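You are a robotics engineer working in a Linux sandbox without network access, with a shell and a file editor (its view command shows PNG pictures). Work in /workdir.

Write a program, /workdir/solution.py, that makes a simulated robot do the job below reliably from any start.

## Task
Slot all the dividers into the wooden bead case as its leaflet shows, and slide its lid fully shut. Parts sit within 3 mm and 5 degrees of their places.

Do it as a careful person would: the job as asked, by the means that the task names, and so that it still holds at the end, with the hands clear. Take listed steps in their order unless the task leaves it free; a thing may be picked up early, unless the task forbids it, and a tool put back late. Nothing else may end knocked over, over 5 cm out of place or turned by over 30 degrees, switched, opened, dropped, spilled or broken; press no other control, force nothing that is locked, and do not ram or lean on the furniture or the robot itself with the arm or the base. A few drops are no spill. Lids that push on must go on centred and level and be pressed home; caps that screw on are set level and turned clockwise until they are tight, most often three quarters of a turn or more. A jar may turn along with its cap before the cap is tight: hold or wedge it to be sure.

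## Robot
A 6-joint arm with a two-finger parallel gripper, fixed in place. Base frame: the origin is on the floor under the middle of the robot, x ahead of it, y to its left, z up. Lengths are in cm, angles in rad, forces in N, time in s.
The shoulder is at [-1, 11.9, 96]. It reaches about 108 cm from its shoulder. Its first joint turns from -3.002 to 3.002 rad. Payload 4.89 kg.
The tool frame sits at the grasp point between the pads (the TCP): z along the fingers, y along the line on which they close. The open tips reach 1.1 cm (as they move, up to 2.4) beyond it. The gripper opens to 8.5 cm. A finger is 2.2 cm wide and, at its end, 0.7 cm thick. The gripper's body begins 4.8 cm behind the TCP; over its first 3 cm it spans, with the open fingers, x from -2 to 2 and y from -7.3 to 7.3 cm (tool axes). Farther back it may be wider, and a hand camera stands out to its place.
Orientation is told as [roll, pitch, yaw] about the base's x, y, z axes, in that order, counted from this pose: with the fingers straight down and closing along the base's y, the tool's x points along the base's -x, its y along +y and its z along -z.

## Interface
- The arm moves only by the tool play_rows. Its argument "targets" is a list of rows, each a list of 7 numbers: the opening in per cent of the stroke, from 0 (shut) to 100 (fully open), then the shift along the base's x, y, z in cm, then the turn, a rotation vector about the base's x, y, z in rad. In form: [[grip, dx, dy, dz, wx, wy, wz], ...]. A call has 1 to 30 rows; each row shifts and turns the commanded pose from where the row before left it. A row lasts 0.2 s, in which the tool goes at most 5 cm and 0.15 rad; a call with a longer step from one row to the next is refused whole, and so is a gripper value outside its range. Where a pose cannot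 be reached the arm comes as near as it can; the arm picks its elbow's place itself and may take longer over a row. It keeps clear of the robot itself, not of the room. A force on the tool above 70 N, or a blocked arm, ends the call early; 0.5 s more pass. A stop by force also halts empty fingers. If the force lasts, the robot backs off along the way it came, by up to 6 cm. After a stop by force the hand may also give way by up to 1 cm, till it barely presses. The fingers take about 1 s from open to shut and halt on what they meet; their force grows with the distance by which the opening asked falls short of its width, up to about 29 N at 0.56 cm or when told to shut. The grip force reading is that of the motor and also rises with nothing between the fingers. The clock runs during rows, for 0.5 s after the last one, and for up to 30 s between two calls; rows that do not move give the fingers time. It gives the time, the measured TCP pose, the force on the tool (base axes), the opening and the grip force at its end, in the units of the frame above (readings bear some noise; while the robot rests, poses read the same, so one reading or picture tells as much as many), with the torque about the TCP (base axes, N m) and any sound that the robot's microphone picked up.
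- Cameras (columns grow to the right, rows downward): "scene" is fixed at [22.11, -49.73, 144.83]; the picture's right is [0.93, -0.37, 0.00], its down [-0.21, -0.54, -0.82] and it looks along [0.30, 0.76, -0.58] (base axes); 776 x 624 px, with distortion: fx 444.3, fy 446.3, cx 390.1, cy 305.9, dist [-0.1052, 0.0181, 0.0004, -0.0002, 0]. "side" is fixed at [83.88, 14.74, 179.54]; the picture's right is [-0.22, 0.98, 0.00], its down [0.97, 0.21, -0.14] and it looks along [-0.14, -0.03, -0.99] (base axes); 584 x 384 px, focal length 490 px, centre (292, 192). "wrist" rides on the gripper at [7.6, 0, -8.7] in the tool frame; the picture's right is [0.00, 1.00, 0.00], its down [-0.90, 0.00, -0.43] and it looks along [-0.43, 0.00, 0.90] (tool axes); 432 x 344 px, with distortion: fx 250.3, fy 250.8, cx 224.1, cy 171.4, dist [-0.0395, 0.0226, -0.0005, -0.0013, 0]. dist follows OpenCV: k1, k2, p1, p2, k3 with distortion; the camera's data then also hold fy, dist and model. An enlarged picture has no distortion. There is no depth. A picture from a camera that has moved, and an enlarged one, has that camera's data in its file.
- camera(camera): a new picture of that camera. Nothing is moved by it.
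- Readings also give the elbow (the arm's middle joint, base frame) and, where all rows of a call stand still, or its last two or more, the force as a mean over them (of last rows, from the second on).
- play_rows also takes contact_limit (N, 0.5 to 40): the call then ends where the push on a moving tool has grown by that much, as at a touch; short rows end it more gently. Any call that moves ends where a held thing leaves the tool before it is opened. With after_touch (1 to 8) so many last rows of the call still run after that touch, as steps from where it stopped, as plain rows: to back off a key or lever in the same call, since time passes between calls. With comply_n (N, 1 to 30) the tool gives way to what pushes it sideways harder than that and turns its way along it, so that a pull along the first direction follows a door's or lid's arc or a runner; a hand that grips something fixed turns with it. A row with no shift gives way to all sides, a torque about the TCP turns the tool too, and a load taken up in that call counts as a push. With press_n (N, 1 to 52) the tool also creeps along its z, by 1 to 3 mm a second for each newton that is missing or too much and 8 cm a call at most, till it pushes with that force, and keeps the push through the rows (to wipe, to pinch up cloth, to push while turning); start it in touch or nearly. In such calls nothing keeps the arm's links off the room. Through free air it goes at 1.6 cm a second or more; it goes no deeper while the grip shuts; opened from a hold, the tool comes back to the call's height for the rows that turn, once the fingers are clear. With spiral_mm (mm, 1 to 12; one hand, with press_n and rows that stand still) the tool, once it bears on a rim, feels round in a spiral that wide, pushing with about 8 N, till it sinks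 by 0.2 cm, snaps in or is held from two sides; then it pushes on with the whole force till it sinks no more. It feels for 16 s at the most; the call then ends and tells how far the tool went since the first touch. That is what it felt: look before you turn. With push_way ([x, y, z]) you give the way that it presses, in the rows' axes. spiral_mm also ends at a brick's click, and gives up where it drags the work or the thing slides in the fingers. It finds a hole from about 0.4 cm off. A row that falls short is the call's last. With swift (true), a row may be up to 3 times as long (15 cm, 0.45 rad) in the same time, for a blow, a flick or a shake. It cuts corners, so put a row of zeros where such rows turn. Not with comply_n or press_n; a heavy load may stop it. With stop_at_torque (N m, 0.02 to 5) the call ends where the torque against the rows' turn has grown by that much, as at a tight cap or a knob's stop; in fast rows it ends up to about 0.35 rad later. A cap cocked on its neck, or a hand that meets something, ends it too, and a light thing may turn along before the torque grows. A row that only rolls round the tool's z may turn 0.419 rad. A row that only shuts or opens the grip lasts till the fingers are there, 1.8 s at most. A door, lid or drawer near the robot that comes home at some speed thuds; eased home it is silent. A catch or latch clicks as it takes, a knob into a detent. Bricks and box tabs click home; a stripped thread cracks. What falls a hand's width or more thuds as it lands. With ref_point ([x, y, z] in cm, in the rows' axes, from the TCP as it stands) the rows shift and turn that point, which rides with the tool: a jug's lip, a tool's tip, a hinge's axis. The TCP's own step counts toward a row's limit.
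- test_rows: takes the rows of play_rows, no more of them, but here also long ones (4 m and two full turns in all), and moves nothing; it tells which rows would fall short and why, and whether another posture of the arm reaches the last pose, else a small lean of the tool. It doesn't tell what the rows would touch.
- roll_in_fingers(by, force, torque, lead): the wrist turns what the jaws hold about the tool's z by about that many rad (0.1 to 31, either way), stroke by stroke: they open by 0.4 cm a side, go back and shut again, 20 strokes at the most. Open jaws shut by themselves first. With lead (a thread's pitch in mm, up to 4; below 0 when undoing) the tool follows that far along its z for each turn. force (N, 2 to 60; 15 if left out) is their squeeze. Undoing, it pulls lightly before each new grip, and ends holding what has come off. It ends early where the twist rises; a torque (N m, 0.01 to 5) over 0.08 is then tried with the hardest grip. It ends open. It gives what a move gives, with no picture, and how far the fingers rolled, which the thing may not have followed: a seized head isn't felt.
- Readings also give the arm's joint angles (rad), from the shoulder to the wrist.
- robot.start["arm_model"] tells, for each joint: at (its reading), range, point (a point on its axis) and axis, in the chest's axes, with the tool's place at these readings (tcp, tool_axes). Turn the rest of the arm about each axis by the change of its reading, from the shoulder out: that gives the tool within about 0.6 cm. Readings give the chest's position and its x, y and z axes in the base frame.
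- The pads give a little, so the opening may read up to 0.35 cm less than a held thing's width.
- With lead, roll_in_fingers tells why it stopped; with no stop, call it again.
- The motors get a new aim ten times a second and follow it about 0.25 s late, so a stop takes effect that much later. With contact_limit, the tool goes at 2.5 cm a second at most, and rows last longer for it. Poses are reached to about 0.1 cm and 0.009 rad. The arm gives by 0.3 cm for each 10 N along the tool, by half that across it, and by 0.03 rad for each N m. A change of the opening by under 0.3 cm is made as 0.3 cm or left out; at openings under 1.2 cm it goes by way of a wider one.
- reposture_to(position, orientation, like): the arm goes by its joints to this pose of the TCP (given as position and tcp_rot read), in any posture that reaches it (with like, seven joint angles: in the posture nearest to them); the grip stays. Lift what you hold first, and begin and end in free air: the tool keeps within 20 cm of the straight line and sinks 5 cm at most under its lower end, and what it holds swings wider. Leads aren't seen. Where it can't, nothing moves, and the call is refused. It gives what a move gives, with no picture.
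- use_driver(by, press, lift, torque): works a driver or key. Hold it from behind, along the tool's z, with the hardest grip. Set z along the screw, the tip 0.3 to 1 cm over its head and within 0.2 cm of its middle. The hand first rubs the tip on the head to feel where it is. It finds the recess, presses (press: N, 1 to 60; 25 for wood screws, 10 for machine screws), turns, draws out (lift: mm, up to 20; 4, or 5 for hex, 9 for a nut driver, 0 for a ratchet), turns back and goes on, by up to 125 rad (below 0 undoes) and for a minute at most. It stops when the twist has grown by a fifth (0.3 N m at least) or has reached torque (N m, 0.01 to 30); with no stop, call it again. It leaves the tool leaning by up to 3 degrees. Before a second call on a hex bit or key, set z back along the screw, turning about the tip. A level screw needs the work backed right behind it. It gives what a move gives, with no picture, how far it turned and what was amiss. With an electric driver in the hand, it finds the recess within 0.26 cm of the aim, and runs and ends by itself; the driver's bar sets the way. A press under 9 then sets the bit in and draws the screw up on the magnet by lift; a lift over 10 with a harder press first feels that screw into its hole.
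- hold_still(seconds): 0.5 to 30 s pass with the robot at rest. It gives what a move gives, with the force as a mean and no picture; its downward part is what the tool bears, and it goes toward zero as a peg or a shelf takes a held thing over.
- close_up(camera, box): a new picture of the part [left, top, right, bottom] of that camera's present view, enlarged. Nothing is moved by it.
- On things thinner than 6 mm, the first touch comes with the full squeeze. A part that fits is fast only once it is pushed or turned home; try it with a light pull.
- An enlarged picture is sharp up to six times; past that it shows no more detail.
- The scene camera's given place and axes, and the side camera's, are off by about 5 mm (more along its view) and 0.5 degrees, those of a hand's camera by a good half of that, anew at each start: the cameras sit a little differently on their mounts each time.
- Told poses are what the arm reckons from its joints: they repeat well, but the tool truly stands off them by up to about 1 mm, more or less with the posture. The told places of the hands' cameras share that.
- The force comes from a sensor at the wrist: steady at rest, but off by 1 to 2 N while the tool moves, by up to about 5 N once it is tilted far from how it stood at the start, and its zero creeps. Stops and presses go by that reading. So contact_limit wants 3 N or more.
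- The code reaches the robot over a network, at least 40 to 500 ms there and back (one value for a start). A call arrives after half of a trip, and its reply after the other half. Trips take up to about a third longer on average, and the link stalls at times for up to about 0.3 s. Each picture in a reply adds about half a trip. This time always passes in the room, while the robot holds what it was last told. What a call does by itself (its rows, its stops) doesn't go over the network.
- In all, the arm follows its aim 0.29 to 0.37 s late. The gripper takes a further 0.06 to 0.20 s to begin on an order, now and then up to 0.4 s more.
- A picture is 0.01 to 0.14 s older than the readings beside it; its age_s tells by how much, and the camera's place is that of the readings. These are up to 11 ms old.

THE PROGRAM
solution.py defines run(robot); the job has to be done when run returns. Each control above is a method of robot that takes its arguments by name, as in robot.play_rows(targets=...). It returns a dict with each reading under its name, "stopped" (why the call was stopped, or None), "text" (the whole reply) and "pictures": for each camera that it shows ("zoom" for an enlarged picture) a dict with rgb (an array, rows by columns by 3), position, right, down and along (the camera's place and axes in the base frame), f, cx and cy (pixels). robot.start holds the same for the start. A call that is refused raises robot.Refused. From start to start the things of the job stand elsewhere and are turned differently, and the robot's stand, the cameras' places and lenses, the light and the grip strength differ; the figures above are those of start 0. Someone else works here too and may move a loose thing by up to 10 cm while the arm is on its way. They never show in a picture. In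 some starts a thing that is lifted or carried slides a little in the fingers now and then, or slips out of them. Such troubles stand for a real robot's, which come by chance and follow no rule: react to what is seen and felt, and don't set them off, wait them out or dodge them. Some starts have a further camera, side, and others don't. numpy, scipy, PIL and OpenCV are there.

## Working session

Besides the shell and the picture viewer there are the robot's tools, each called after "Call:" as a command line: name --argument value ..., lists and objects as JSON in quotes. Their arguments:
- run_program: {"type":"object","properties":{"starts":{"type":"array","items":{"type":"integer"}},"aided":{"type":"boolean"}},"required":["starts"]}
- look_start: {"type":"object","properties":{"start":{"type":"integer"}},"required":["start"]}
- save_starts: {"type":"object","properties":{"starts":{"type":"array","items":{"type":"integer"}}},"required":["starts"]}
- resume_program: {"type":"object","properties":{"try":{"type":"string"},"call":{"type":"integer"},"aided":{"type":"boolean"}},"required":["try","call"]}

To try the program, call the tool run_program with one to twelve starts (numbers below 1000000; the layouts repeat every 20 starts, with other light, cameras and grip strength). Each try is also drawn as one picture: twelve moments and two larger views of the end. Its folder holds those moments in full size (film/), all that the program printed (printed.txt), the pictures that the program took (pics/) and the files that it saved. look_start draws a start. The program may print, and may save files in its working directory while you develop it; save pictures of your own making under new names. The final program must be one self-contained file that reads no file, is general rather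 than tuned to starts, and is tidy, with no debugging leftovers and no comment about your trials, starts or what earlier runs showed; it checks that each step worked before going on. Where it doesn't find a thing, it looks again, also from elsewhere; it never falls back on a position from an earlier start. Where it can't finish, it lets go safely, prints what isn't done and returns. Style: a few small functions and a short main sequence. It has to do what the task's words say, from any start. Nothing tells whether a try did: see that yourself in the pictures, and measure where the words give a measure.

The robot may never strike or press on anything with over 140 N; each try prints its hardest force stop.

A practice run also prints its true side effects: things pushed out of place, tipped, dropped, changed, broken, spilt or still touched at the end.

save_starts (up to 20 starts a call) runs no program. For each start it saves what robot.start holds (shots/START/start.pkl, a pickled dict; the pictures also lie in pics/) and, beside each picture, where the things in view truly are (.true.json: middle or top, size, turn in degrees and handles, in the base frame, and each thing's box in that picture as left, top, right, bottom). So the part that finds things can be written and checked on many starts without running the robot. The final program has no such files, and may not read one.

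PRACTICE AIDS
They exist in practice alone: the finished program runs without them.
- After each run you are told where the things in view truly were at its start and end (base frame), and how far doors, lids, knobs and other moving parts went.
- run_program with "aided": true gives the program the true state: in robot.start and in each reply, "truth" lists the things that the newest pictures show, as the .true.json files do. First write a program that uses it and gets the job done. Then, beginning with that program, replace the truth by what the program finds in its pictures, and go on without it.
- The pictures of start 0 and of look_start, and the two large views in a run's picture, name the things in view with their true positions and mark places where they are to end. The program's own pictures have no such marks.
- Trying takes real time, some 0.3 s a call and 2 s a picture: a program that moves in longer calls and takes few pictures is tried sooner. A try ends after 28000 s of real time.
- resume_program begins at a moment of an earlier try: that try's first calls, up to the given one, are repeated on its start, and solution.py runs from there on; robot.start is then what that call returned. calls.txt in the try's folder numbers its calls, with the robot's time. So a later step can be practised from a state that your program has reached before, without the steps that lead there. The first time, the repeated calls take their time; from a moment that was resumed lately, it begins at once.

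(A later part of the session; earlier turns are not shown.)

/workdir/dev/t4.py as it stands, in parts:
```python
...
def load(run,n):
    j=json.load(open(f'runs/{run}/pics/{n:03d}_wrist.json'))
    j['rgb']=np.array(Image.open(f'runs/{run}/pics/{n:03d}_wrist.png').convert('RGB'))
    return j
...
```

Call:
run_program --starts '[37,40,41,43,44,46]' --aided true

```text
start 37: the program ran to its end; ended at 142 s after 66 calls; force stops 0; side effects: none; picture: runs/009_start37/film.png
truly, at the start (base frame, cm): wooden bead case middle [60.9, 1.3, 76.1], turned -69.0 degrees; long divider middle [54.1, 31.3, 76.0], turned -61.0 degrees; long divider middle [62.0, 35.7, 76.0], turned -61.0 degrees; short divider middle [48.9, 28.4, 76.0], turned -61.0 degrees; short divider middle [51.5, 29.9, 76.0], turned -61.0 degrees; short divider middle [56.7, 32.8, 76.0], turned -61.0 degrees; short divider middle [59.3, 34.3, 76.0], turned -61.0 degrees; short divider middle [64.6, 37.2, 76.0], turned -61.0 degrees; sliding lid middle [54.7, -25.2, 74.9], turned 73.0 degrees; sample stand middle [72.1, -30.5, 82.3], turned -70.0 degrees; pink melon bead middle [55.1, -41.0, 75.8], turned -90.0 degrees; gold spacer bead middle [60.3, -41.0, 75.4], turned -90.0 degrees; purple round bead middle [65.5, -41.0, 75.7], turned -90.0 degrees; pin board middle [62.9, -41.0, 74.7], turned -90.0 degrees; yellow round bead middle [70.7, -41.0, 75.7], turned -90.0 degrees; case leaflet middle [83.2, 17.4, 88.9], turned -92.0 degrees
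truly, at the end (base frame, cm): wooden bead case middle [60.9, 1.4, 76.1], turned -69.0 degrees; long divider middle [62.7, 2.1, 75.8], turned -69.0 degrees; long divider middle [62.0, 35.7, 76.0], turned -61.0 degrees; short divider middle [48.9, 28.4, 76.0], turned -61.0 degrees; short divider middle [51.5, 29.9, 76.0], turned -61.0 degrees; short divider middle [56.8, 32.8, 76.0], turned -61.0 degrees; short divider middle [59.4, 34.3, 76.0], turned -61.0 degrees; short divider middle [64.6, 37.2, 76.0], turned -61.0 degrees; sliding lid middle [54.7, -25.2, 74.9], turned 73.0 degrees; pink melon bead middle [55.1, -41.0, 75.8], turned -90.0 degrees; sample stand middle [72.1, -30.5, 82.3], turned -70.0 degrees; gold spacer bead middle [60.3, -41.0, 75.4], turned -90.0 degrees
 stopped in row 20: the force on the tool changed by as much as was ask
  48 t98.9 n1 [62.14, 3.42, 77.37] [-0.004, 0.002, -1.203] F [0.4, -0.2, 0.4] T [0.04, 0.06, 0.0] gap 1.27 
  49 t100.5 n4 [62.15, 3.44, 80.86] [-0.004, 0.0, -1.203] F [0.5, -0.1, -0.8] T [0.04, 0.06, -0.01] gap 1.27 
> press_home long divider
  50 t102.3 n1 [63.27, 1.57, 80.85] [0.0, -0.004, -1.209] F [0.3, 0.0, -0.5] T [0.0, 0.05, -0.01] gap 0.0 
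  51 t103.4 n1 [63.27, 1.57, 80.86] [0.0, -0.004, -1.209] F [-0.1, 0.2, -0.3] T [-0.02, 0.0, 0.0] gap 0.0 
  52 t106.0 n9 [63.3, 1.55, 79.59] [0.0, -0.004, -1.209] F [0.0, 0.0, 1.3] T [-0.01, 0.01, -0.01] gap 0.0 stopped in row 9: the force on the tool changed by as much as was aske
  53 t107.0 n1 [63.29, 1.57, 80.51] [0.002, -0.004, -1.209] F [0.2, -0.2, -0.4] T [0.02, 0.02, -0.03] gap 0.0 
PROUD -0.01
> fill_slot long divider
> take_divider long divider
> find_divider long divider
  54 t113.9 n30 [55.44, 31.95, 100.99] [0.0, 0.002, -0.002] F [0.0, -0.8, -0.4] T [0.13, 0.0, -0.01] gap 1.27 
  55 t115.0 n1 [55.45, 31.92, 101.0] [0.0, 0.002, -0.002] F [0.1, -0.8, -0.5] T [0.13, 0.02, -0.02] gap 1.27 
  56 camera  CASE [60.9, 1.4] -69.0 0
    search [(0.63, [61.4, 36.5], 118), (0.08, [54.0, 42.4], 178), (0.08, [62.6, 42.0], 178)]
  57 t128.0 n30 [55.45, 34.5, 101.02] [0.0, 0.002, -1.084] F [0.4, -0.5, -0.1] T [0.08, 0.05, -0.01] gap 1.27 
  58 t130.7 n9 [60.65, 37.76, 81.8] [0.0, 0.003, -1.084] F [0.4, -0.2, -0.1] T [0.03, 0.07, -0.01] gap 1.27 
  59 camera  CASE [60.9, 1.4] -69.0 0 HELD long divider [2.47, 0.23, -5.79] yaw -61.0 tilt 0
    fit long divider [61.55, 36.61, 74.62] [-61.3, 0.0, 0.0] d [-0.0, 0.23, 0.0] [0.7, 0.0, 0.0] share 0.47 n [31, 0, 0] err 0.584
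> find_rack
  60 t133.1 n6 [60.55, 37.73, 99.96] [0.002, 0.003, -1.084] F [-0.2, -0.3, -0.8] T [0.04, -0.03, -0.02] gap 1.27 
  61 t135.8 n9 [47.91, 30.03, 112.89] [0.002, -0.298, 0.0] F [0.9, 0.2, -1.2] T [-0.07, 0.04, -0.02] gap 1.27 
  62 camera  CASE [60.9, 1.4] -69.0 0
  63 t138.6 n8 [47.93, 5.09, 112.92] [0.002, -0.302, 0.0] F [0.8, -0.2, -0.5] T [-0.02, 0.05, -0.01] gap 1.27 
  64 camera  CASE [60.9, 1.4] -69.0 0
  65 t141.4 n8 [47.98, -19.91, 112.94] [0.002, -0.302, 0.0] F [0.7, 0.1, -0.6] T [-0.06, 0.04, -0.02] gap 1.27 
  66 camera  CASE [60.9, 1.4] -69.0 0
    search [(0.31, [60.0, 35.0], 0), (0.29, [56.0, 32.0], 0), (0.13, [115.0, 21.5], 0)]
! TROUBLE in take_divider no long divider in sight
! TROUBLE in fill_slot no long divider in sight
ENDED no long divider in sight

start 40: the program ran to its end; ended at 73 s after 35 calls; force stops 0; side effects: none; picture: runs/009_start40/film.png
truly, at the start (base frame, cm): wooden bead case middle [75.5, 5.4, 76.1], turned 88.0 degrees; long divider middle [84.1, 29.2, 76.0], turned -108.0 degrees; long divider middle [92.7, 26.4, 76.0], turned -108.0 degrees; short divider middle [78.4, 31.0, 76.0], turned -108.0 degrees; short divider middle [81.2, 30.1, 76.0], turned -108.0 degrees; short divider middle [87.0, 28.2, 76.0], turned -108.0 degrees; short divider middle [89.8, 27.3, 76.0], turned -108.0 degrees; short divider middle [95.5, 25.5, 76.0], turned -108.0 degrees; sliding lid middle [72.4, -14.7, 74.9], turned -5.0 degrees; pink melon bead middle [70.1, -46.0, 75.8], turned -90.0 degrees
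truly, at the end (base frame, cm): wooden bead case middle [75.5, 5.4, 76.1], turned 88.0 degrees; long divider middle [84.1, 29.2, 76.0], turned -108.0 degrees; long divider middle [92.7, 26.4, 76.0], turned -108.0 degrees; short divider middle [78.4, 31.0, 76.0], turned -108.0 degrees; short divider middle [81.2, 30.1, 76.0], turned -108.0 degrees; short divider middle [87.0, 28.2, 76.0], turned -108.0 degrees; short divider middle [89.8, 27.3, 76.0], turned -108.0 degrees; short divider middle [95.5, 25.5, 76.0], turned -108.0 degrees; sliding lid middle [72.4, -14.7, 74.9], turned -5.0 degrees; divider rack middle [87.0, 28.2, 74.8], turned -108.0 degrees; case leaflet middle [95.1, -5.2, 88.9], turned -88.0 degrees
.97, 91.01] [0.003, 0.004, -1.199] F [0.4, 0.1, 0.7] T [0.0, 0.05, 0.0] gap 1.27 
  20 camera  CASE [75.5, 5.4] 88.0 0
    fit case [75.5, 5.55, 73.98] [87.7, 0.0, 0.0] d [-0.3, -0.16, 0.0] [0.1, 0.0, 0.0] share 0.98 n [315, 275, 64] err 0.049 mount [-0.34, -0.15, 0.53] [-0.1, 0.1, -0.2]
    fit case [75.32, 5.57, 73.98] [-91.6, 0.0, 0.0] d [0.29, -0.02, 0.0] [0.8, 0.0, 0.0] share 0.68 n [185, 204, 60] err 0.491 mount [-0.5, -0.29, 0.48] [-0.7, 0.5, -0.2]
> find_rack
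  21 t42.0 n3 [75.71, 5.03, 100.03] [0.003, 0.002, -1.197] F [0.0, 0.4, 0.2] T [-0.06, 0.0, -0.01] gap 1.27 
  22 t45.1 n12 [48.03, -20.02, 113.01] [0.002, -0.302, 0.0] F [0.6, 0.5, 0.3] T [-0.06, 0.09, -0.02] gap 1.27 
  23 camera  CASE [75.5, 5.4] 88.0 0
  24 t47.6 n8 [47.98, 4.98, 112.99] [-0.002, -0.298, -0.002] F [0.2, -0.2, 0.0] T [0.04, 0.03, 0.0] gap 1.27 
  25 camera  CASE [75.5, 5.4] 88.0 0
  26 t50.1 n8 [47.98, 29.95, 113.01] [-0.002, -0.297, -0.002] F [0.1, -0.1, 0.0] T [0.03, 0.01, 0.0] gap 1.27 
  27 camera  CASE [75.5, 5.4] 88.0 0
    search [(0.43, [84.0, 29.0], 0), (0.0, [123.0, -38.0], 0), (0.0, [123.0, -37.5], 0)]
> fill_slot long divider
> take_divider long divider
> find_divider long divider
  28 t53.8 n16 [82.86, 28.93, 112.92] [0.0, -0.014, -0.002] F [-0.3, -0.2, 0.3] T [0.03, -0.04, 0.0] gap 1.27  out of reach, approached as far as the arm can: row 12 (row 12: joint 3 at its end (1 is at the shoulder); short by 1.2 cm and 0.017 rad)
  29 camera  CASE [75.5, 5.4] 88.0 0
    search [(0.62, [83.8, 29.2], 72), (0.62, [92.4, 26.8], 72), (0.12, [87.8, 26.8], 108)]
  30 t66.0 n30 [79.55, 27.65, 112.95] [-0.001, -0.012, 1.255] F [0.1, 0.3, 0.7] T [-0.03, 0.0, 0.0] gap 1.27 
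  31 t68.2 n7 [82.12, 27.64, 93.69] [0.001, -0.012, 1.256] F [0.1, 0.3, 0.2] T [-0.07, -0.01, 0.01] gap 1.27 
  32 camera  CASE [75.5, 5.4] 88.0 0
    fit long divider [84.1, 29.38, 74.58] [72.2, 0.0, 0.0] d [0.29, -0.17, 0.0] [0.2, 0.0, 0.0] share 1.00 n [75, 6, 11] err 0.060
< find_divider [84.1, 29.38, 74.58] [72.2, 0.0, 0.0]
  33 t69.3 n1 [82.42, 27.95, 92.52] [0.001, -0.012, 1.256] F [0.3, -0.2, 0.6] T [0.02, 0.01, 0.01] gap 1.27 
  34 t71.4 n7 [82.45, 27.91, 89.52] [0.001, -0.012, 1.255] F [0.2, 0.4, 0.7] T [-0.05, 0.01, -0.01] gap 1.27 
  35 t72.8 n1 [82.44, 27.92, 89.53] [0.0, -0.013, 1.265] F [0.2, 0.1, 0.6] T [0.0, 0.01, -0.01] gap 0.0 
! TROUBLE in take_divider the fingers missed the long divider
! TROUBLE in fill_slot the fingers missed the long divider
ENDED the fingers missed the long divider

start 41: the program ran to its end; ended at 375 s after 180 calls; force stops 0; side effects: none; picture: runs/009_start41/film.png
truly, at the start (base frame, cm): wooden bead case middle [71.6, 14.8, 76.1], turned -157.0 degrees; long divider middle [70.9, 39.8, 76.0], turned -80.0 degrees; long divider middle [79.7, 41.4, 76.0], turned -80.0 degrees; short divider middle [64.9, 38.7, 76.0], turned -80.0 degrees; short divider middle [67.9, 39.3, 76.0], turned -80.0 degrees; short divider middle [73.8, 40.3, 76.0], turned -80.0 degrees; short divider middle [76.8, 40.9, 76.0], turned -80.0 degrees; short divider middle [82.7, 41.9, 76.0], turned -80.0 degrees; sliding lid middle [71.7, -8.5, 74.9], turned -77.0 degrees; pink melon bead middle [70.1, -36.0, 75.8], turned -90.0 degrees
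truly, at the end (base frame, cm): wooden bead case middle [71.5, 14.7, 76.1], turned -158.0 degrees; long divider middle [72.2, 12.9, 75.8], turned 22.0 degrees; long divider middle [70.8, 16.5, 75.8], turned 22.0 degrees; short divider middle [68.8, 13.6, 75.8], turned -68.0 degrees; short divider middle [74.2, 15.8, 75.8], turned -68.0 degrees; short divider middle [76.9, 16.9, 75.8], turned -68.0 degrees; short divider middle [66.1, 12.5, 75.8], turned -68.0 degrees; short divider middle [82.8, 41.9, 76.0], turned -80.0 degrees; sliding lid middle [71.7, -8.5, 74.9], turned -77.0 degrees
er [68.85, 13.62, 78.57] [-68.5, -0.2, 0.0] d [0.0, 0.0, 0.0] [-0.1, 0.0, -0.0] share 1.00 n [22, 6, 22] err 0.135
< in_hand [0.35, 0.01, -3.01] [-0.2, 0.0, 0.0] sunk -0.88
  163 t340.1 n1 [68.71, 13.95, 81.58] [0.0, -0.005, -1.191] F [-0.5, 0.7, 0.3] T [-0.14, -0.07, 0.01] gap 0.28 
  164 t341.1 n1 [68.66, 13.86, 81.58] [0.0, -0.003, -1.181] F [-0.3, 1.1, 0.2] T [-0.17, -0.05, 0.02] gap 0.28 
  165 t346.5 n24 [68.75, 13.9, 77.38] [0.0, -0.003, -1.181] F [-0.1, 0.6, 1.3] T [-0.06, -0.05, 0.0] gap 0.28 stopped in row 24: the force on the tool changed by as much as was ask
  166 t347.9 n1 [68.75, 13.9, 77.38] [0.0, -0.003, -1.181] F [-0.4, 0.7, 0.4] T [-0.13, -0.08, 0.0] gap 1.28 
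  167 t349.5 n4 [68.72, 13.89, 80.87] [0.0, -0.003, -1.183] F [-0.2, 0.6, 0.0] T [-0.1, -0.01, -0.02] gap 1.28 
> press_home short divider
  168 t351.2 n1 [69.12, 13.72, 80.9] [0.0, -0.003, -1.181] F [-0.5, 0.7, -0.3] T [-0.14, -0.06, 0.01] gap 0.0 
  169 t352.1 n1 [69.12, 13.72, 80.91] [0.0, -0.003, -1.181] F [-0.5, 0.9, -0.1] T [-0.16, -0.08, 0.01] gap 0.0 
  170 t354.7 n9 [69.1, 13.66, 79.59] [0.0, -0.003, -1.181] F [-0.5, 0.3, 1.3] T [-0.08, -0.08, 0.01] gap 0.0 stopped in row 9: the force on the tool changed by as much as was aske
  171 t355.6 n1 [69.08, 13.68, 80.56] [0.0, -0.003, -1.183] F [-0.5, 0.0, -0.2] T [-0.01, -0.07, -0.02] gap 0.0 
PROUD -0.01
> fill_slot short divider
> take_divider short divider
> find_divider short divider
  172 t362.0 n28 [71.02, 39.95, 101.0] [-0.005, 0.005, -0.005] F [-0.8, 0.3, 0.3] T [-0.05, -0.1, 0.0] gap 1.28 
  173 camera  CASE [71.5, 14.7] -158.0 0
    search [(0.15, [80.8, 46.9], 92), (0.15, [80.9, 42.6], 92), (0.14, [80.9, 43.6], 92)]
> find_rack
  174 t367.2 n1 [71.02, 39.94, 101.01] [-0.005, 0.003, -0.005] F [-0.6, 0.2, 0.2] T [-0.04, -0.07, 0.0] gap 1.28 
  175 t369.6 n8 [47.99, 29.98, 113.01] [0.004, -0.297, -0.004] F [0.5, 0.2, -0.9] T [-0.05, 0.03, -0.03] gap 1.28 
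  176 camera  CASE [71.5, 14.7] -158.0 0
  177 t372.0 n8 [47.93, 5.01, 113.02] [0.004, -0.295, -0.003] F [0.0, 0.4, -0.6] T [-0.08, -0.02, -0.01] gap 1.28 
  178 camera  CASE [71.5, 14.7] -158.0 0
  179 t374.5 n8 [47.93, -19.93, 113.02] [0.004, -0.295, -0.003] F [0.1, 0.1, -0.9] T [-0.03, -0.03, -0.02] gap 1.28 
  180 camera  CASE [71.5, 14.7] -158.0 0
    search [(0.14, [78.0, 41.0], 0), (0.14, [78.0, 41.5], 0), (0.14, [78.0, 42.0], 0)]
! TROUBLE in take_divider no short divider in sight
! TROUBLE in fill_slot no short divider in sight
ENDED no short divider in sight

start 43: the program ran to its end; ended at 397 s after 182 calls; force stops 0; side effects: none; picture: runs/009_start43/film.png
truly, at the start (base frame, cm): wooden bead case middle [73.9, -2.0, 76.1], turned 93.0 degrees; long divider middle [61.2, 32.1, 76.0], turned -81.0 degrees; long divider middle [70.1, 33.4, 76.0], turned -81.0 degrees; short divider middle [55.3, 31.2, 76.0], turned -81.0 degrees; short divider middle [58.3, 31.6, 76.0], turned -81.0 degrees; short divider middle [64.2, 32.5, 76.0], turned -81.0 degrees; short divider middle [67.2, 33.0, 76.0], turned -81.0 degrees; short divider middle [73.1, 33.8, 76.0], turned -81.0 degrees; sliding lid middle [56.9, -16.1, 74.9], turned 100.0 degrees; case leaflet middle [89.1, 10.0, 88.9], turned -90.0 degrees; divider rack middle [64.2, 32.5, 74.8], turned -81.0 degrees
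truly, at the end (base frame, cm): wooden bead case middle [73.8, -1.7, 76.1], turned 93.0 degrees; long divider middle [71.9, -1.8, 75.8], turned -87.0 degrees; long divider middle [75.7, -1.6, 75.8], turned -87.0 degrees; short divider middle [73.6, 1.2, 75.8], turned 4.0 degrees; short divider middle [73.9, -4.6, 75.8], turned 4.0 degrees; short divider middle [74.1, -7.5, 75.8], turned 4.0 degrees; short divider middle [73.5, 4.1, 75.8], turned 3.0 degrees; short divider middle [73.4, 33.7, 76.0], turned -82.0 degrees; sliding lid middle [56.9, -16.1, 74.9], turned 100.0 degrees; pink melon bead middle [60.1, -41.0, 75.8], turned -90.0 degrees
, 0.0, 0.0] sunk -0.68
  163 t361.5 n1 [73.28, 1.03, 81.61] [0.003, 0.0, 0.063] F [0.1, -0.1, 0.4] T [0.02, 0.01, 0.02] gap 0.28 
  164 t362.4 n1 [73.28, 1.03, 81.61] [0.003, 0.0, 0.063] F [0.1, 0.0, 0.3] T [0.0, 0.01, 0.02] gap 0.28 
  165 t363.4 n1 [73.16, 1.0, 81.6] [0.004, 0.0, 0.061] F [0.2, 0.2, 0.0] T [-0.03, 0.03, 0.02] gap 0.28 
  166 t364.4 n1 [73.17, 1.02, 81.59] [0.004, 0.0, 0.063] F [0.3, 0.2, -0.1] T [-0.01, 0.04, 0.02] gap 0.28 
  167 t369.9 n24 [73.18, 1.07, 77.42] [0.003, 0.0, 0.061] F [0.0, -0.1, 0.4] T [0.0, -0.01, 0.01] gap 0.28 stopped in row 24: the force on the tool changed by as much as was ask
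  168 t371.1 n1 [73.18, 1.07, 77.41] [0.003, 0.0, 0.061] F [-0.2, 0.1, 0.2] T [0.0, -0.03, 0.03] gap 1.29 
  169 t372.7 n4 [73.18, 1.07, 80.92] [0.003, 0.0, 0.061] F [-0.3, 0.0, -0.3] T [0.01, -0.05, 0.01] gap 1.29 
> press_home short divider
  170 t374.3 n1 [73.73, 1.34, 80.9] [0.003, 0.0, 0.052] F [-0.2, -0.3, 0.2] T [0.06, -0.04, 0.01] gap 0.0 
  171 t375.3 n1 [73.73, 1.34, 80.91] [0.003, 0.0, 0.052] F [-0.1, -0.4, 0.1] T [0.07, -0.02, 0.01] gap 0.0 
  172 t378.1 n10 [73.76, 1.34, 79.57] [0.003, 0.0, 0.052] F [0.1, 0.1, 1.1] T [0.0, -0.01, 0.02] gap 0.0 stopped in row 10: the force on the tool changed by as much as was ask
  173 t379.1 n1 [73.72, 1.34, 80.51] [0.005, 0.0, 0.052] F [0.1, 0.1, 0.0] T [0.0, 0.01, 0.0] gap 0.0 
PROUD -0.04
> fill_slot short divider
> take_divider short divider
> find_divider short divider
  174 t384.1 n21 [61.46, 32.51, 101.03] [-0.004, -0.002, 0.003] F [0.0, 0.2, 0.5] T [-0.02, -0.02, 0.01] gap 1.29 
  175 camera  CASE [73.8, -1.7] 93.0 0
    search [(0.17, [71.6, 34.4], 92), (0.17, [71.4, 38.6], 92), (0.08, [67.0, 35.8], 8)]
> find_rack
  176 t389.3 n1 [61.46, 32.49, 101.02] [-0.004, -0.002, 0.003] F [0.0, 0.0, 0.3] T [0.01, -0.02, 0.01] gap 1.29 
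  177 t391.3 n6 [47.98, 30.02, 113.0] [0.0, -0.302, -0.002] F [-0.2, 0.1, -0.1] T [0.02, -0.01, -0.01] gap 1.29 
  178 camera  CASE [73.8, -1.7] 93.0 0
  179 t393.9 n8 [47.93, 5.06, 113.01] [0.002, -0.3, 0.0] F [-0.1, -0.1, -0.2] T [0.03, 0.01, 0.0] gap 1.29 
  180 camera  CASE [73.8, -1.7] 93.0 0
  181 t396.5 n8 [47.94, -19.95, 113.03] [0.002, -0.3, -0.002] F [-0.3, -0.2, -0.2] T [0.04, -0.04, 0.0] gap 1.29 
  182 camera  CASE [73.8, -1.7] 93.0 0
    search [(0.11, [68.0, 32.5], 0), (0.11, [68.0, 33.0], 0), (0.11, [68.0, 33.5], 0)]
! TROUBLE in take_divider no short divider in sight
! TROUBLE in fill_slot no short divider in sight
ENDED no short divider in sight

start 44: the program crashed; ended at 191 s after 103 calls; force stops 0; side effects: bc long2 is still touched; picture: runs/009_start44/film.png
truly, at the start (base frame, cm): wooden bead case middle [74.6, 4.0, 76.1], turned -123.0 degrees; long divider middle [70.4, 28.3, 76.0], turned -101.0 degrees; long divider middle [79.2, 26.6, 76.0], turned -101.0 degrees; short divider middle [64.5, 29.5, 76.0], turned -101.0 degrees; short divider middle [67.4, 28.9, 76.0], turned -101.0 degrees; short divider middle [73.3, 27.8, 76.0], turned -101.0 degrees; short divider middle [76.3, 27.2, 76.0], turned -101.0 degrees; short divider middle [82.2, 26.1, 76.0], turned -101.0 degrees; sliding lid middle [74.5, -18.6, 74.9], turned 17.0 degrees; divider rack middle [73.3, 27.8, 74.8], turned -101.0 degrees
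truly, at the end (base frame, cm): wooden bead case middle [75.7, 1.6, 93.1], turned -180.0 degrees; long divider middle [75.7, -0.2, 92.7], turned -180.0 degrees; long divider middle [75.8, 3.5, 94.7], turned 180.0 degrees; short divider middle [64.4, 29.5, 76.0], turned -101.0 degrees; short divider middle [67.3, 28.9, 76.0], turned -101.0 degrees; short divider middle [73.2, 27.8, 76.0], turned -101.0 degrees; short divider middle [76.2, 27.2, 76.0], turned -101.0 degrees; short divider middle [82.1, 26.1, 76.0], turned -101.0 degrees; sliding lid middle [74.5, -18.6, 74.9], turned 17.0 degrees; case leaflet middle [96.3, -5.7, 88.9], turned -89.0 degrees; divider rack middle [73.2, 27.8, 74.8], turned -101.0 degrees
ce on the tool changed by as much as was ask
! TROUBLE in slot_in the long divider stopped 1.2 cm above the floor
  100 t186.2 n6 [72.08, 3.43, 84.5] [0.0, 0.002, 0.988] F [0.2, -0.6, -2.0] T [0.08, 0.07, -0.01] gap 0.29 
  101 camera  CASE [74.4, 3.5] -123.0 3 HELD long divider [1.38, 0.04, -1.3] yaw -123.0 tilt 9
    fit case [74.42, 3.51, 74.0] [-123.7, 0.0, 0.0] d [0.0, 0.0, 0.0] [0.0, 0.0, 0.0] share 0.00 n [0, 0, 0] err 1.000
> find_case
  102 t190.7 n17 [74.4, 3.48, 95.96] [0.005, 0.009, -0.002] F [0.0, -0.8, -1.9] T [0.14, 0.02, -0.01] gap 0.29 
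  103 camera  CASE [75.8, 1.6] -180.0 4 HELD long divider [1.41, 0.02, -1.25] yaw 180.0 tilt 9
    fit case [74.1, 2.82, 74.0] [-126.9, 0.0, 0.0] d [0.75, 0.12, 0.0] [-3.2, 0.0, 0.0] share 0.03 n [2, 2, 0] err 0.979
Traceback (most recent call last):
  File "solution.py", line 572, in fill_slot
    slot_in(bench, shape, slot, held)
    ~~~~~~~^^^^^^^^^^^^^^^^^^^^^^^^^^
  File "solution.py", line 742, in g
    try: r = f(*a, **k)
             ~^^^^^^^^^
  File "solution.py", line 548, in slot_in
    raise Slid(f'the {shape.name} stopped {short:.1f} cm above the floor')
<run_path>.Slid: the long divider stopped 1.2 cm above the floor

During handling of the above exception, another exception occurred:

Traceback (most recent call last):
  File "solution.py", line 752, in run
    try: _run(_Spy(robot))
         ~~~~^^^^^^^^^^^^^
  File "solution.py", line 698, in run
    fill_slot(bench, shape, slot)
    ~~~~~~~~~^^^^^^^^^^^^^^^^^^^^
  File "solution.py", line 742, in g
    try: r = f(*a, **k)
             ~^^^^^^^^^
  File "solution.py", line 581, in fill_slot
    find_case(bench)
    ~~~~~~~~~^^^^^^^
  File "solution.py", line 742, in g
    try: r = f(*a, **k)
             ~^^^^^^^^^
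  File "solution.py", line 430, in find_case
    for pose in case_candidates(points, view.plan(points)):
                ~~~~~~~~~~~~~~~^^^^^^^^^^^^^^^^^^^^^^^^^^^
  File "solution.py", line 379, in case_candidates
    layers = [(plan['wood'] - plan['table'], block(9.6, 6.3, (7.6, 4.3))), (filling - plan['table'], block(8, 5)),
               ~~~~~~~~~~~~~^~~~~~~~~~~~~~~
TypeError: numpy boolean subtract, the `-` operator, is not supported, use the bitwise_xor, the `^` operator, or the logical_xor function instead.

start 46: the program ran to its end; ended at 176 s after 91 calls; force stops 0; side effects: none; picture: runs/009_start46/film.png
truly, at the start (base frame, cm): wooden bead case middle [78.1, -10.2, 76.1], turned 160.0 degrees; long divider middle [76.2, 21.5, 76.0], turned -114.0 degrees; long divider middle [84.4, 17.8, 76.0], turned -114.0 degrees; short divider middle [70.8, 24.0, 76.0], turned -114.0 degrees; short divider middle [73.5, 22.8, 76.0], turned -114.0 degrees; short divider middle [79.0, 20.3, 76.0], turned -114.0 degrees; short divider middle [81.7, 19.0, 76.0], turned -114.0 degrees; short divider middle [87.2, 16.6, 76.0], turned -114.0 degrees; sliding lid middle [77.6, -36.5, 74.9], turned 102.0 degrees
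truly, at the end (base frame, cm): wooden bead case middle [77.9, -10.2, 76.1], turned 160.0 degrees; long divider middle [77.3, -12.0, 75.8], turned 160.0 degrees; long divider middle [84.5, 17.8, 76.0], turned -114.0 degrees; short divider middle [70.9, 23.9, 76.0], turned -114.0 degrees; short divider middle [73.6, 22.7, 76.0], turned -114.0 degrees; short divider middle [79.1, 20.2, 76.0], turned -114.0 degrees; short divider middle [81.8, 19.0, 76.0], turned -114.0 degrees; short divider middle [87.3, 16.5, 76.0], turned -114.0 degrees; sliding lid middle [77.6, -36.5, 74.9], turned 102.0 degrees
, 0.03, 0.01] gap 0.29 
  73 t136.4 n20 [75.98, -11.45, 77.45] [0.002, -0.007, -0.354] F [0.7, -0.1, 0.3] T [0.01, 0.03, 0.02] gap 0.29 stopped in row 20: the force on the tool changed by as much as was ask
  74 t137.6 n1 [75.89, -11.47, 77.44] [-0.004, 0.002, -0.354] F [0.3, -0.3, 0.0] T [0.03, 0.04, 0.01] gap 1.28 
  75 t139.2 n4 [75.9, -11.42, 80.91] [-0.004, 0.002, -0.354] F [0.1, 0.1, -0.9] T [-0.03, 0.02, -0.01] gap 1.28 
> press_home long divider
  76 t140.7 n1 [78.07, -11.83, 80.93] [-0.004, 0.002, -0.356] F [-0.1, 0.0, -0.1] T [0.0, -0.01, 0.01] gap 0.0 
  77 t141.7 n1 [78.07, -11.83, 80.93] [-0.004, 0.002, -0.354] F [0.1, -0.2, -0.4] T [0.02, 0.02, 0.01] gap 0.0 
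  78 t144.5 n10 [78.09, -11.89, 79.66] [-0.004, 0.002, -0.356] F [0.3, -0.2, 1.1] T [0.02, 0.05, 0.02] gap 0.0 stopped in row 10: the force on the tool changed by as much as was ask
  79 t145.5 n1 [78.06, -11.9, 80.61] [-0.004, 0.002, -0.356] F [-0.2, -0.4, -0.6] T [0.06, -0.01, -0.01] gap 0.0 
PROUD 0.01
> fill_slot long divider
> take_divider long divider
> find_divider long divider
  80 t150.1 n19 [76.49, 21.06, 101.05] [0.0, 0.005, 0.0] F [0.6, -0.1, -0.3] T [0.01, 0.08, 0.01] gap 1.28 
  81 camera  CASE [77.9, -10.2] 160.0 0
    search [(0.5, [83.2, 15.6], 68), (0.5, [84.0, 17.1], 66), (0.07, [77.1, 17.8], 118)]
  82 t162.5 n30 [82.72, 14.34, 101.0] [0.005, 0.006, 1.183] F [-0.1, -0.6, 0.1] T [0.06, -0.02, 0.01] gap 1.28 
  83 t164.5 n6 [82.74, 14.31, 81.83] [0.005, 0.005, 1.183] F [0.3, 0.4, -0.6] T [-0.04, 0.04, 0.01] gap 1.28 
  84 camera  CASE [77.9, -10.2] 160.0 0
    fit long divider [83.58, 15.45, 74.67] [65.6, 0.0, 0.0] d [-0.02, -0.37, 0.0] [-2.4, 0.0, 0.0] share 0.50 n [30, 0, 0] err 0.548
> find_rack
  85 t166.7 n6 [82.66, 14.32, 99.94] [0.003, 0.005, 1.183] F [0.3, -0.2, -0.4] T [0.03, 0.05, 0.0] gap 1.28 
  86 t170.0 n12 [48.01, 30.0, 112.88] [0.004, -0.297, -0.003] F [0.6, -0.3, 0.4] T [0.03, 0.11, -0.01] gap 1.28 
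  87 camera  CASE [77.9, -10.2] 160.0 0
  88 t172.6 n8 [48.04, 5.04, 112.88] [0.005, -0.295, -0.002] F [0.6, -0.2, 0.0] T [0.02, 0.09, -0.01] gap 1.28 
  89 camera  CASE [77.9, -10.2] 160.0 0
  90 t175.3 n8 [48.03, -19.9, 112.88] [0.005, -0.294, -0.002] F [-0.1, 0.2, 0.4] T [-0.05, 0.02, -0.02] gap 1.28 
  91 camera  CASE [77.9, -10.2] 160.0 0
    search [(0.33, [77.0, 21.0], 0), (0.31, [81.0, 18.5], 0), (0.0, [78.5, -46.0], 0)]
! TROUBLE in take_divider no long divider in sight
! TROUBLE in fill_slot no long divider in sight
ENDED no long divider in sight
```

```bash
cd /workdir; grep -v "^> in_hand" runs/009_start44/printed.txt | cut -c1-190 | awk '/> fill_slot/{n++} n>=2' | sed -n '12,75p'; for s in 37 41 43 44 46; do echo $s; grep -E "HELD|^< in_hand|^> (regrip|fill)|TROUBLE" runs/009_start$s/printed.txt | grep -B1 -E "in_hand|regrip" | grep -v '^--' | sed -e 's/.*HELD//' -e 's/divider//' -e 's/< in_hand//' | paste - - | awk '{print}' | cut -c1-120 | awk 'NR%2==1' | head -12; done
```

```text
  63 t128.6 n1 [78.85, 25.25, 80.58] [0.005, -0.002, 1.377] F [0.1, -0.4, 0.4] T [0.07, -0.02, 0.0] gap 1.27 
  64 t130.8 n7 [78.84, 25.26, 77.56] [0.005, -0.002, 1.377] F [0.7, -0.8, 0.8] T [0.1, 0.11, 0.0] gap 1.27 
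  65 t132.2 n1 [78.83, 25.27, 77.55] [0.005, -0.002, 1.377] F [0.8, -0.8, 0.7] T [0.1, 0.09, 0.0] gap 0.29 
  66 t134.0 n5 [78.84, 25.27, 79.55] [0.005, -0.002, 1.377] F [0.4, -0.7, -0.2] T [0.1, 0.04, -0.02] gap 0.29 
< take_divider [1.4, -0.0, -2.95] [0.0, 0.0, 0.0]
> slot_in long divider
  67 t137.4 n13 [72.05, 3.72, 84.62] [0.002, -0.049, 0.981] F [0.2, 0.3, 0.4] T [-0.06, 0.03, -0.02] gap 0.29 
  68 camera  CASE [74.5, 3.7] -124.0 0 HELD long divider [1.45, 0.0, -1.89] yaw -124.0 tilt 1
    fit case [74.46, 3.66, 74.0] [-123.7, 0.0, 0.0] d [0.04, 0.03, 0.0] [-0.0, 0.0, 0.0] share 1.00 n [78, 50, 0] err 0.044
    fit long divider [72.89, 5.0, 81.76] [56.2, -2.8, 0.1] d [-0.01, 0.01, 0.02] [0.0, 0.0, 0.0] share 1.00 n [26, 6, 0] err 0.040
    fit long divider [72.89, 5.0, 81.74] [56.2, -2.8, 0.1] d [-0.01, 0.01, 0.0] [0.0, 0.0, 0.0] share 1.00 n [26, 6, 0] err 0.040
< in_hand [1.38, 0.01, -2.95] [0.0, 0.0, 0.0] sunk -0.02
  69 t139.6 n3 [72.11, 3.64, 81.87] [0.002, -0.049, 0.981] F [0.5, -1.0, 0.8] T [0.14, 0.06, 0.01] gap 0.29 
  70 camera  CASE [74.5, 3.7] -124.0 0 HELD long divider [1.4, 0.04, -1.84] yaw -124.0 tilt 1
    fit case [74.44, 3.66, 74.0] [-123.7, 0.0, 0.0] d [0.01, -0.02, 0.0] [-0.0, 0.0, 0.0] share 0.99 n [72, 49, 0] err 0.053
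    fit long divider [72.95, 4.97, 79.01] [56.2, -2.8, 0.1] d [0.05, 0.02, 0.02] [-0.1, 0.0, 0.0] share 1.00 n [24, 6, 0] err 0.046
    fit long divider [72.96, 4.97, 78.99] [56.2, -2.8, 0.1] d [0.05, 0.02, -0.0] [-0.1, 0.0, 0.0] share 1.00 n [26, 6, 0] err 0.044
< in_hand [1.43, 0.03, -2.95] [-0.0, 0.0, 0.0] sunk -0.02
  71 t140.9 n1 [72.1, 3.64, 81.87] [0.002, -0.049, 0.981] F [0.4, -0.8, 0.7] T [0.12, 0.05, 0.0] gap 0.29 
  72 t141.9 n1 [72.1, 3.49, 81.87] [0.002, -0.049, 0.981] F [0.3, -0.5, 0.3] T [0.07, 0.03, 0.01] gap 0.29 
  73 t144.7 n10 [71.98, 3.43, 80.67] [0.005, 0.0, 0.981] F [0.3, -0.3, 0.5] T [0.04, 0.04, -0.01] gap 0.29 
  74 camera  CASE [74.4, 3.6] -124.0 0 HELD long divider [1.43, -0.04, -1.87] yaw -124.0 tilt 2
    fit case [74.41, 3.58, 74.0] [-123.5, 0.0, 0.0] d [0.08, 0.02, 0.0] [0.2, 0.0, 0.0] share 0.99 n [62, 48, 0] err 0.113
    fit long divider [72.75, 4.62, 77.71] [56.2, -0.0, 0.3] d [-0.01, -0.02, -0.01] [0.0, 0.0, -0.0] share 1.00 n [26, 6, 0] err 0.040
    fit long divider [72.75, 4.62, 77.72] [56.2, -0.0, 0.3] d [-0.01, -0.02, 0.0] [0.0, 0.0, 0.0] share 1.00 n [26, 6, 0] err 0.039
< in_hand [1.42, 0.01, -2.95] [0.0, 0.0, 0.0] sunk 0.01
  75 t146.0 n1 [72.05, 3.53, 80.65] [0.005, 0.0, 0.981] F [0.3, -0.7, 0.3] T [0.11, 0.05, -0.02] gap 0.29 
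  76 t147.0 n1 [72.05, 3.38, 80.65] [0.005, 0.0, 0.981] F [-0.2, -0.3, 0.5] T [0.04, -0.03, -0.01] gap 0.29 
  77 t149.6 n20 [72.08, 3.44, 79.44] [0.005, 0.007, 0.981] F [0.1, -0.7, 0.7] T [0.02, 0.02, -0.03] gap 0.29 stopped in row 10: the force on the tool changed by as much as was ask
! TROUBLE in slot_in the long divider stopped 2.1 cm above the floor
  78 t151.6 n6 [72.03, 3.44, 84.53] [0.003, -0.002, 0.981] F [0.1, -0.3, -0.3] T [0.04, 0.01, -0.03] gap 0.29 
  79 camera  CASE [74.4, 3.6] -124.0 0 HELD long divider [1.39, -0.0, -1.93] yaw -124.0 tilt 7
    fit case [74.45, 3.54, 74.0] [-123.7, 0.0, 0.0] d [0.01, 0.05, 0.0] [-0.2, 0.0, 0.0] share 1.00 n [78, 50, 0] err 0.045
> regrip long divider
  80 t155.4 n14 [71.66, -1.25, 84.66] [-0.002, -0.009, 0.194] F [0.4, -0.4, 0.2] T [0.04, 0.05, -0.01] gap 0.29 
  81 t159.1 n16 [71.68, -1.26, 81.57] [-0.002, -0.014, 0.194] F [0.5, -0.5, 1.0] T [0.06, 0.04, 0.0] gap 0.29 stopped in row 15: the force on the tool changed by as much as was ask
  82 camera  CASE [74.4, 3.6] -124.0 0 HELD long divider [1.42, -0.01, -1.99] yaw -169.0 tilt 0
    fit long divider [73.13, -0.95, 78.46] [11.0, -0.8, -0.1] d [0.04, 0.03, 0.24] [-0.1, 0.0, -0.0] share 1.00 n [26, 6, 0] err 0.043
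    fit long divider [73.13, -0.96, 78.22] [11.0, -0.8, -0.1] d [0.04, 0.02, 0.0] [-0.1, 0.0, 0.0] share 1.00 n [26, 6, 0] err 0.053
< in_hand [1.43, 0.02, -3.37] [-0.1, 0.0, 0.0] sunk -0.24
  83 t161.3 n1 [71.68, -1.25, 81.57] [-0.007, -0.007, 0.194] F [0.3, -1.0, 0.6] T [0.14, 0.03, -0.01] gap 1.27 
  84 t162.3 n1 [71.69, -1.25, 81.2] [-0.004, 0.007, 0.194] F [0.5, -0.9, 0.7] T [0.12, 0.06, 0.0] gap 1.27 
  85 t163.7 n1 [71.7, -1.25, 81.2] [-0.004, 0.007, 0.194] F [0.3, -1.1, 0.4] T [0.15, 0.02, 0.0] gap 0.29 
  86 t165.9 n7 [71.68, -1.26, 84.18] [-0.004, 0.007, 0.194] F [0.1, -0.5, -0.4] T [0.07, 0.0, -0.02] gap 0.29 
< regrip [1.48, 0.0, -2.97] [0.0, 0.0, 0.0]
> slot_in long divider
  87 t169.5 n14 [72.1, 3.42, 84.63] [0.002, -0.044, 0.988] F [0.0, -0.7, 0.0] T [0.09, -0.01, 0.0] gap 0.29 
  88 camera  CASE [74.4, 3.6] -124.0 0 HELD long divider [1.44, 0.03, -1.59] yaw -123.0 tilt 3
    fit case [74.42, 3.56, 74.0] [-123.7, 0.0, 0.0] d [-0.0, -0.04, 0.0] [0.0, 0.0, 0.0] share 0.99 n [79, 50, 0] err 0.048
    fit long divider [72.9, 4.74, 81.76] [56.5, -2.5, 0.1] d [-0.06, 0.05, 0.04] [-0.1, 0.0, 0.0] share 1.00 n [26, 6, 0] err 0.041
    fit long divider [72.9, 4.75, 81.73] [56.5, -2.5, 0.1] d [-0.06, 0.05, 0.0] [-0.1, 0.0, 0.0] share 1.00 n [26, 6, 0] err 0.042
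< in_hand [1.42, 0.05, -2.97] [-0.1, 0.0, 0.0] sunk -0.04
  89 t171.7 n3 [72.08, 3.44, 81.91] [0.002, -0.044, 0.988] F [0.6, -0.6, 0.5] T [0.08, 0.07, 0.01] gap 0.29 
  90 camera  CASE [74.4, 3.6] -124.0 0 HELD long divider [1.44, 0.01, -1.57] yaw -123.0 tilt 3
    fit case [74.43, 3.55, 74.0] [-123.7, 0.0, 0.0] d [0.0, 0.01, 0.0] [0.0, 0.0, 0.0] share 0.99 n [72, 49, 0] err 0.110
    fit long divider [72.91, 4.73, 78.98] [56.6, -2.5, 0.1] d [-0.01, -0.04, -0.02] [0.0, 0.0, -0.0] share 1.00 n [26, 6, 0] err 0.041
    fit long divider [72.91, 4.73, 79.01] [56.6, -2.5, 0.1] d [-0.01, -0.04, 0.0] [0.0, 0.0, -0.0] share 1.00 n [26, 6, 0] err 0.042
< in_hand [1.41, 0.01, -2.97] [-0.0, 0.0, 0.0] sunk 0.02
  91 t172.9 n1 [72.07, 3.44, 81.9] [0.002, -0.044, 0.988] F [0.5, -0.4, 0.5] T [0.06, 0.05, 0.01] gap 0.29 
  92 t174.0 n1 [72.07, 3.44, 81.91] [0.002, -0.044, 0.988] F [0.6, -0.5, 0.5] T [0.07, 0.08, 0.02] gap 0.29 
  93 t174.9 n1 [72.06, 3.43, 81.9] [0.0, -0.052, 0.988] F [0.2, -0.3, 0.4] T [0.04, 0.03, 0.01] gap 0.29 
  94 t177.6 n9 [72.01, 3.35, 80.74] [-0.002, 0.01, 0.988] F [0.4, -0.4, 0.1] T [0.06, 0.03, -0.02] gap 0.29 
  95 camera  CASE [74.4, 3.5] -124.0 0 HELD long divider [1.49, 0.03, -1.53] yaw -123.0 tilt 0
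    fit case [74.42, 3.51, 74.0] [-123.7, 0.0, 0.0] d [0.04, 0.01, 0.0] [-0.0, 0.0, 0.0] share 0.98 n [64, 49, 0] err 0.132
37
 long  [1.46, -0.01, -1.54] yaw -70.0 tilt 3	 [1.48, 0.03, -2.96] [-0.5, 0.0, -0.0] sunk 0.43
 long  [1.39, -0.0, -1.55] yaw -69.0 tilt 0	 [1.4, 0.03, -2.96] [-0.5, 0.0, 0.0] sunk 0.22
41
 long  [1.3, 0.01, -1.57] yaw 22.0 tilt 3	 [1.29, -0.03, -2.99] [-0.2, 0.0, -0.0] sunk 0.48
 long  [1.25, 0.01, -1.64] yaw 22.0 tilt 0	 [1.31, -0.02, -2.99] [-0.3, 0.0, -0.0] sunk 0.34
 long  [1.24, 0.07, -1.63] yaw 22.0 tilt 3	 [1.2, 0.01, -2.99] [-0.3, 0.0, 0.0] sunk 0.37
 short  [0.24, -0.03, -1.56] yaw -68.0 tilt 0	 [0.34, 0.04, -2.98] [-0.2, 0.0, 0.0] sunk -0.66
 short  [0.23, 0.05, -1.58] yaw -68.0 tilt 0	 [0.33, 0.04, -3.0] [-0.2, 0.0, -0.0] sunk -0.68
 short  [0.31, 0.01, -1.61] yaw -68.0 tilt 0	 [0.36, 0.01, -2.97] [-0.2, 0.0, -0.0] sunk -0.66
 short  [0.21, 0.0, -1.64] yaw -68.0 tilt 0	 [0.35, 0.01, -3.01] [-0.2, 0.0, 0.0] sunk -0.72
43
 long  [1.33, 0.01, -1.55] yaw -88.0 tilt 3	 [1.43, 0.06, -2.95] [-0.1, 0.0, 0.0] sunk -0.13
 long  [1.35, 0.03, -1.53] yaw -87.0 tilt 0	 [1.44, 0.03, -2.95] [-0.3, 0.0, 0.0] sunk 0.01
 long  [1.36, -0.02, -1.54] yaw -87.0 tilt 3	 [1.45, 0.06, -2.97] [-0.2, 0.0, 0.0] sunk -0.03
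 short  [0.4, 0.12, -1.59] yaw 2.0 tilt 0	 [0.43, 0.01, -2.96] [-0.5, 0.0, 0.0] sunk -0.78
 short  [0.08, 0.11, -1.61] yaw 3.0 tilt 0	 [0.09, 0.01, -2.98] [-0.5, 0.0, 0.0] sunk -0.87
 short  [0.33, 0.11, -1.52] yaw 3.0 tilt 0	 [0.4, 0.03, -2.94] [-0.5, 0.0, 0.0] sunk -0.66
 short  [0.44, 0.07, -1.57] yaw 3.0 tilt 0	 [0.5, 0.01, -3.0] [-0.6, 0.0, 0.0] sunk -0.99
44
 long  [1.59, 0.03, -1.97] yaw -124.0 tilt 0	 [1.56, 0.03, -2.99] [0.0, 0.0, -0.0] sunk -0.0
 long  [1.58, 0.01, -1.95] yaw -124.0 tilt 3	 [1.59, 0.02, -2.99] [0.0, 0.0, -0.0] sunk 0.01
 long  [1.4, 0.04, -1.84] yaw -124.0 tilt 1	 [1.43, 0.03, -2.95] [-0.0, 0.0, 0.0] sunk -0.02
 long  [1.39, -0.0, -1.93] yaw -124.0 tilt 7	> regrip long 
 long  [1.44, 0.03, -1.59] yaw -123.0 tilt 3	 [1.42, 0.05, -2.97] [-0.1, 0.0, 0.0] sunk -0.04
 long  [1.49, 0.03, -1.53] yaw -123.0 tilt 0	 [1.42, 0.01, -2.97] [-0.0, 0.0, 0.0] sunk -0.03
46
 long  [1.38, -0.04, -1.69] yaw 160.0 tilt 3	 [1.43, -0.05, -3.02] [0.1, 0.0, 0.0] sunk -0.0
 long  [1.35, -0.1, -1.61] yaw 159.0 tilt 0	 [1.43, -0.05, -3.02] [0.0, 0.0, 0.0] sunk -0.27
 long  [1.36, -0.09, -1.53] yaw 115.0 tilt 0	 [1.43, -0.04, -2.89] [0.0, 0.0, 0.0] sunk -0.03
 long  [1.39, -0.02, -1.59] yaw 159.0 tilt 3	 [1.55, -0.03, -3.02] [0.3, 0.0, 0.0] sunk -0.34
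```

```bash
cd /workdir; python3 - <<'E'
import pickle,numpy as np
for s in (0,1,7):
    d=pickle.load(open(f'shots/{s}/start.pkl','rb'))
    m=d['arm_model']
    print(m if s==0 else '', d['chest_position'] if 'chest_position' in d else [k for k in d])
E
grep -h "out of reach" runs/009_start40/printed.txt; python3 - <<'E'
import json,glob,numpy as np
for s in range(20):
    P=[]
    for f in glob.glob(f'/workdir/shots/{s}/pics/*.true.json'):
        j=json.load(open(f)); L=j if isinstance(j,list) else j.get('things',j.get('truth'))
        P+=[t['centre'] for t in L if t['name'].endswith('divider')]
    P=np.array(P); r=np.hypot(P[:,0]+1,P[:,1]-11.9); print(s,r.min().round(1),r.max().round(1),P[r.argmax()][:2],end=' | ')
E
```

```text
{'at': [0.53634, 0.08517, 0.0, 1.61373, 1.69943, 1.57149, 0.53547], 'range': [[-2.96706, 2.96706], [-1.65806, 1.95477], [0.0, 0.0], [0.03491, 2.86234], [-1.15192, 4.76475], [-2.96706, 2.96706], [-3.05433, 3.05433]], 'point': [[6.0, 0.0, 0.0], [-1.05, 11.86, 0.0], [-1.05, 11.86, 0.0], [8.75, 2.45, 42.35], [42.17, 22.32, 37.34], [35.68, 33.23, 37.34], [44.28, 38.34, 27.34]], 'axis': [[0.0, 0.0, 1.0], [-0.511, 0.8596, 0.0], [0.0, 0.0, 0.0], [-0.511, 0.8596, 0.0], [0.511, -0.8596, 0.0], [-0.8596, -0.511, -0.0004], [0.0007, -0.0003, -1.0]], 'slides': [False, False, False, False, False, False, False], 'tcp': [44.29, 38.34, 13.14], 'tool_axes': [[-1.0, -0.0009, -0.0007], [-0.0009, 1.0, -0.0003], [0.0007, -0.0003, -1.0]]} ['stopped', 'text', 't', 'position', 'tcp_rot', 'ft_force', 'wrist_torque', 'finger_gap', 'grasp_force', 'joint angles', 'elbow', 'chest position', 'chest axes', 'pictures', 'arm_model']
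 ['stopped', 'text', 't', 'position', 'tcp_rot', 'ft_force', 'wrist_torque', 'finger_gap', 'grasp_force', 'joint angles', 'elbow', 'chest position', 'chest axes', 'pictures', 'arm_model']
 ['stopped', 'text', 't', 'position', 'tcp_rot', 'ft_force', 'wrist_torque', 'finger_gap', 'grasp_force', 'joint angles', 'elbow', 'chest position', 'chest axes', 'pictures', 'arm_model']
  28 t53.8 n16 [82.86, 28.93, 112.92] [0.0, -0.014, -0.002] F [-0.3, -0.2, 0.3] T [0.03, -0.04, 0.0] gap 1.27  out of reach, approached as far as the arm can: row 12 (row 12: joint 3 at its end (1 is at the shoulder); short by 1.2 cm and 0.017 rad)
0 81.7 97.5 [95.5 25.5] | 1 71.2 88.9 [82.7 41.9] | 2 69.5 86.3 [82.9 32.2] | 3 59.5 77.3 [73.1 33.8] | 4 67.8 84.4 [82.2 26.1] | 5 72.3 89.8 [86.9 30.4] | 6 72.8 88.3 [87.2 16.5] | 7 71.7 89.5 [85.1 36.3] | 8 56.6 73.6 [72.5 16. ] | 9 64.5 82.4 [81.1 19. ] | 10 63.5 81.6 [77.8 33. ] | 11 74.2 90.8 [85.6 39.1] | 12 60.6 75.3 [72.8 27.1] | 13 64.5 82.4 [77.1 38.1] | 14 56.4 73.1 [69.9 29.7] | 15 70.2 87.3 [83.5 34. ] | 16 57.7 73.9 [71.4 26.5] | 17 52.6 70.3 [64.6 37.2] | 18 65.8 83.8 [81.5 26.6] | 19 80.2 97.6 [94.7 31.1] | 
```

```bash
cd /workdir; python3 - <<'E'
import pickle,numpy as np,json,glob
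print([pickle.load(open(f'shots/{s}/start.pkl','rb'))['chest position'] for s in range(20)])
for s in (0,19,11,5):
    for f in glob.glob(f'shots/{s}/pics/*scene.true.json'):
        j=json.load(open(f)); L=j if isinstance(j,list) else j.get('things',j.get('truth'))
        print(s,[(t['name'][:5],t['centre'][:2],t['yaw']) for t in L if 'divider' in t['name'] or 'leaf' in t['name'] or 'lid' in t['name']])
m=pickle.load(open('shots/0/start.pkl','rb'))['arm_model']; P=np.array(m['point']); ax=np.array(m['axis'])
n=ax[1]; flat=lambda v:v-(v@n)*n
print(np.linalg.norm(flat(P[3]-P[1])),np.linalg.norm(flat(P[4]-P[3])),flat(P[6]-P[4]),(P[6]-P[0])@n,flat(P[1]-P[0]))
E
grep -h "^truly, at the start" -r runs/007_start39/ 2>/dev/null | head -1; python3 -c "
import pickle
for n in ('s0','s2','r0'):
    d=pickle.load(open('/workdir/runs/007_start39/'+n+'.pkl','rb')); d=d if isinstance(d,dict) else d[0]
    print([(t['name'],t['centre'],t['yaw']) for t in d['truth'] if 'leaf' in t['name'] or 'rack' in t['name']])
"
```

```text
[[-0.01, 0.01, 96.0], [0.0, 0.02, 96.01], [-0.0, 0.01, 96.0], [0.01, -0.03, 95.99], [-0.01, 0.01, 95.99], [0.0, 0.01, 96.03], [0.01, -0.01, 96.0], [-0.0, -0.01, 96.02], [0.0, -0.0, 96.01], [-0.01, 0.0, 96.01], [0.01, 0.0, 96.01], [-0.02, -0.01, 96.0], [0.01, 0.02, 95.98], [-0.02, 0.02, 96.01], [-0.01, -0.01, 96.0], [0.02, -0.01, 96.01], [-0.01, 0.0, 96.02], [-0.0, 0.01, 96.01], [-0.01, -0.01, 95.99], [0.0, -0.01, 96.0]]
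0 [('long ', [84.1, 29.2], -108.0), ('long ', [92.7, 26.4], -108.0), ('short', [78.4, 31.0], -108.0), ('short', [81.2, 30.1], -108.0), ('short', [87.0, 28.2], -108.0), ('short', [89.8, 27.3], -108.0), ('short', [95.5, 25.5], -108.0), ('slidi', [72.4, -14.7], -5.0)]
19 [('long ', [82.7, 31.4], -92.0), ('long ', [91.7, 31.2], -92.0), ('short', [76.7, 31.6], -92.0), ('short', [79.7, 31.5], -92.0), ('short', [85.7, 31.3], -92.0), ('short', [88.7, 31.2], -92.0), ('short', [94.7, 31.1], -92.0), ('slidi', [85.3, -7.3], 1.0)]
11 [('long ', [73.6, 39.8], -93.0), ('long ', [82.6, 39.3], -93.0), ('short', [67.6, 40.1], -93.0), ('short', [70.6, 39.9], -93.0), ('short', [76.6, 39.6], -93.0), ('short', [79.6, 39.4], -93.0), ('short', [85.6, 39.1], -93.0), ('slidi', [68.6, -14.0], 116.0)]
5 [('long ', [74.9, 30.4], -90.0), ('long ', [83.9, 30.4], -90.0), ('short', [68.9, 30.4], -90.0), ('short', [71.9, 30.4], -90.0), ('short', [77.9, 30.4], -90.0), ('short', [80.9, 30.4], -90.0), ('short', [86.9, 30.4], -90.0), ('slidi', [71.9, -23.5], 108.0)]
42.50405172626326 39.20221158395029 [  8.5959094    5.10945651 -10.        ] 13.395984000000004 [ 0.00047447 -0.0002502   0.        ]
[]
[]
[('divider rack', [85.7, 31.3, 74.8], -92.0), ('case leaflet', [104.1, 10.0, 88.9], -90.0)]
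```

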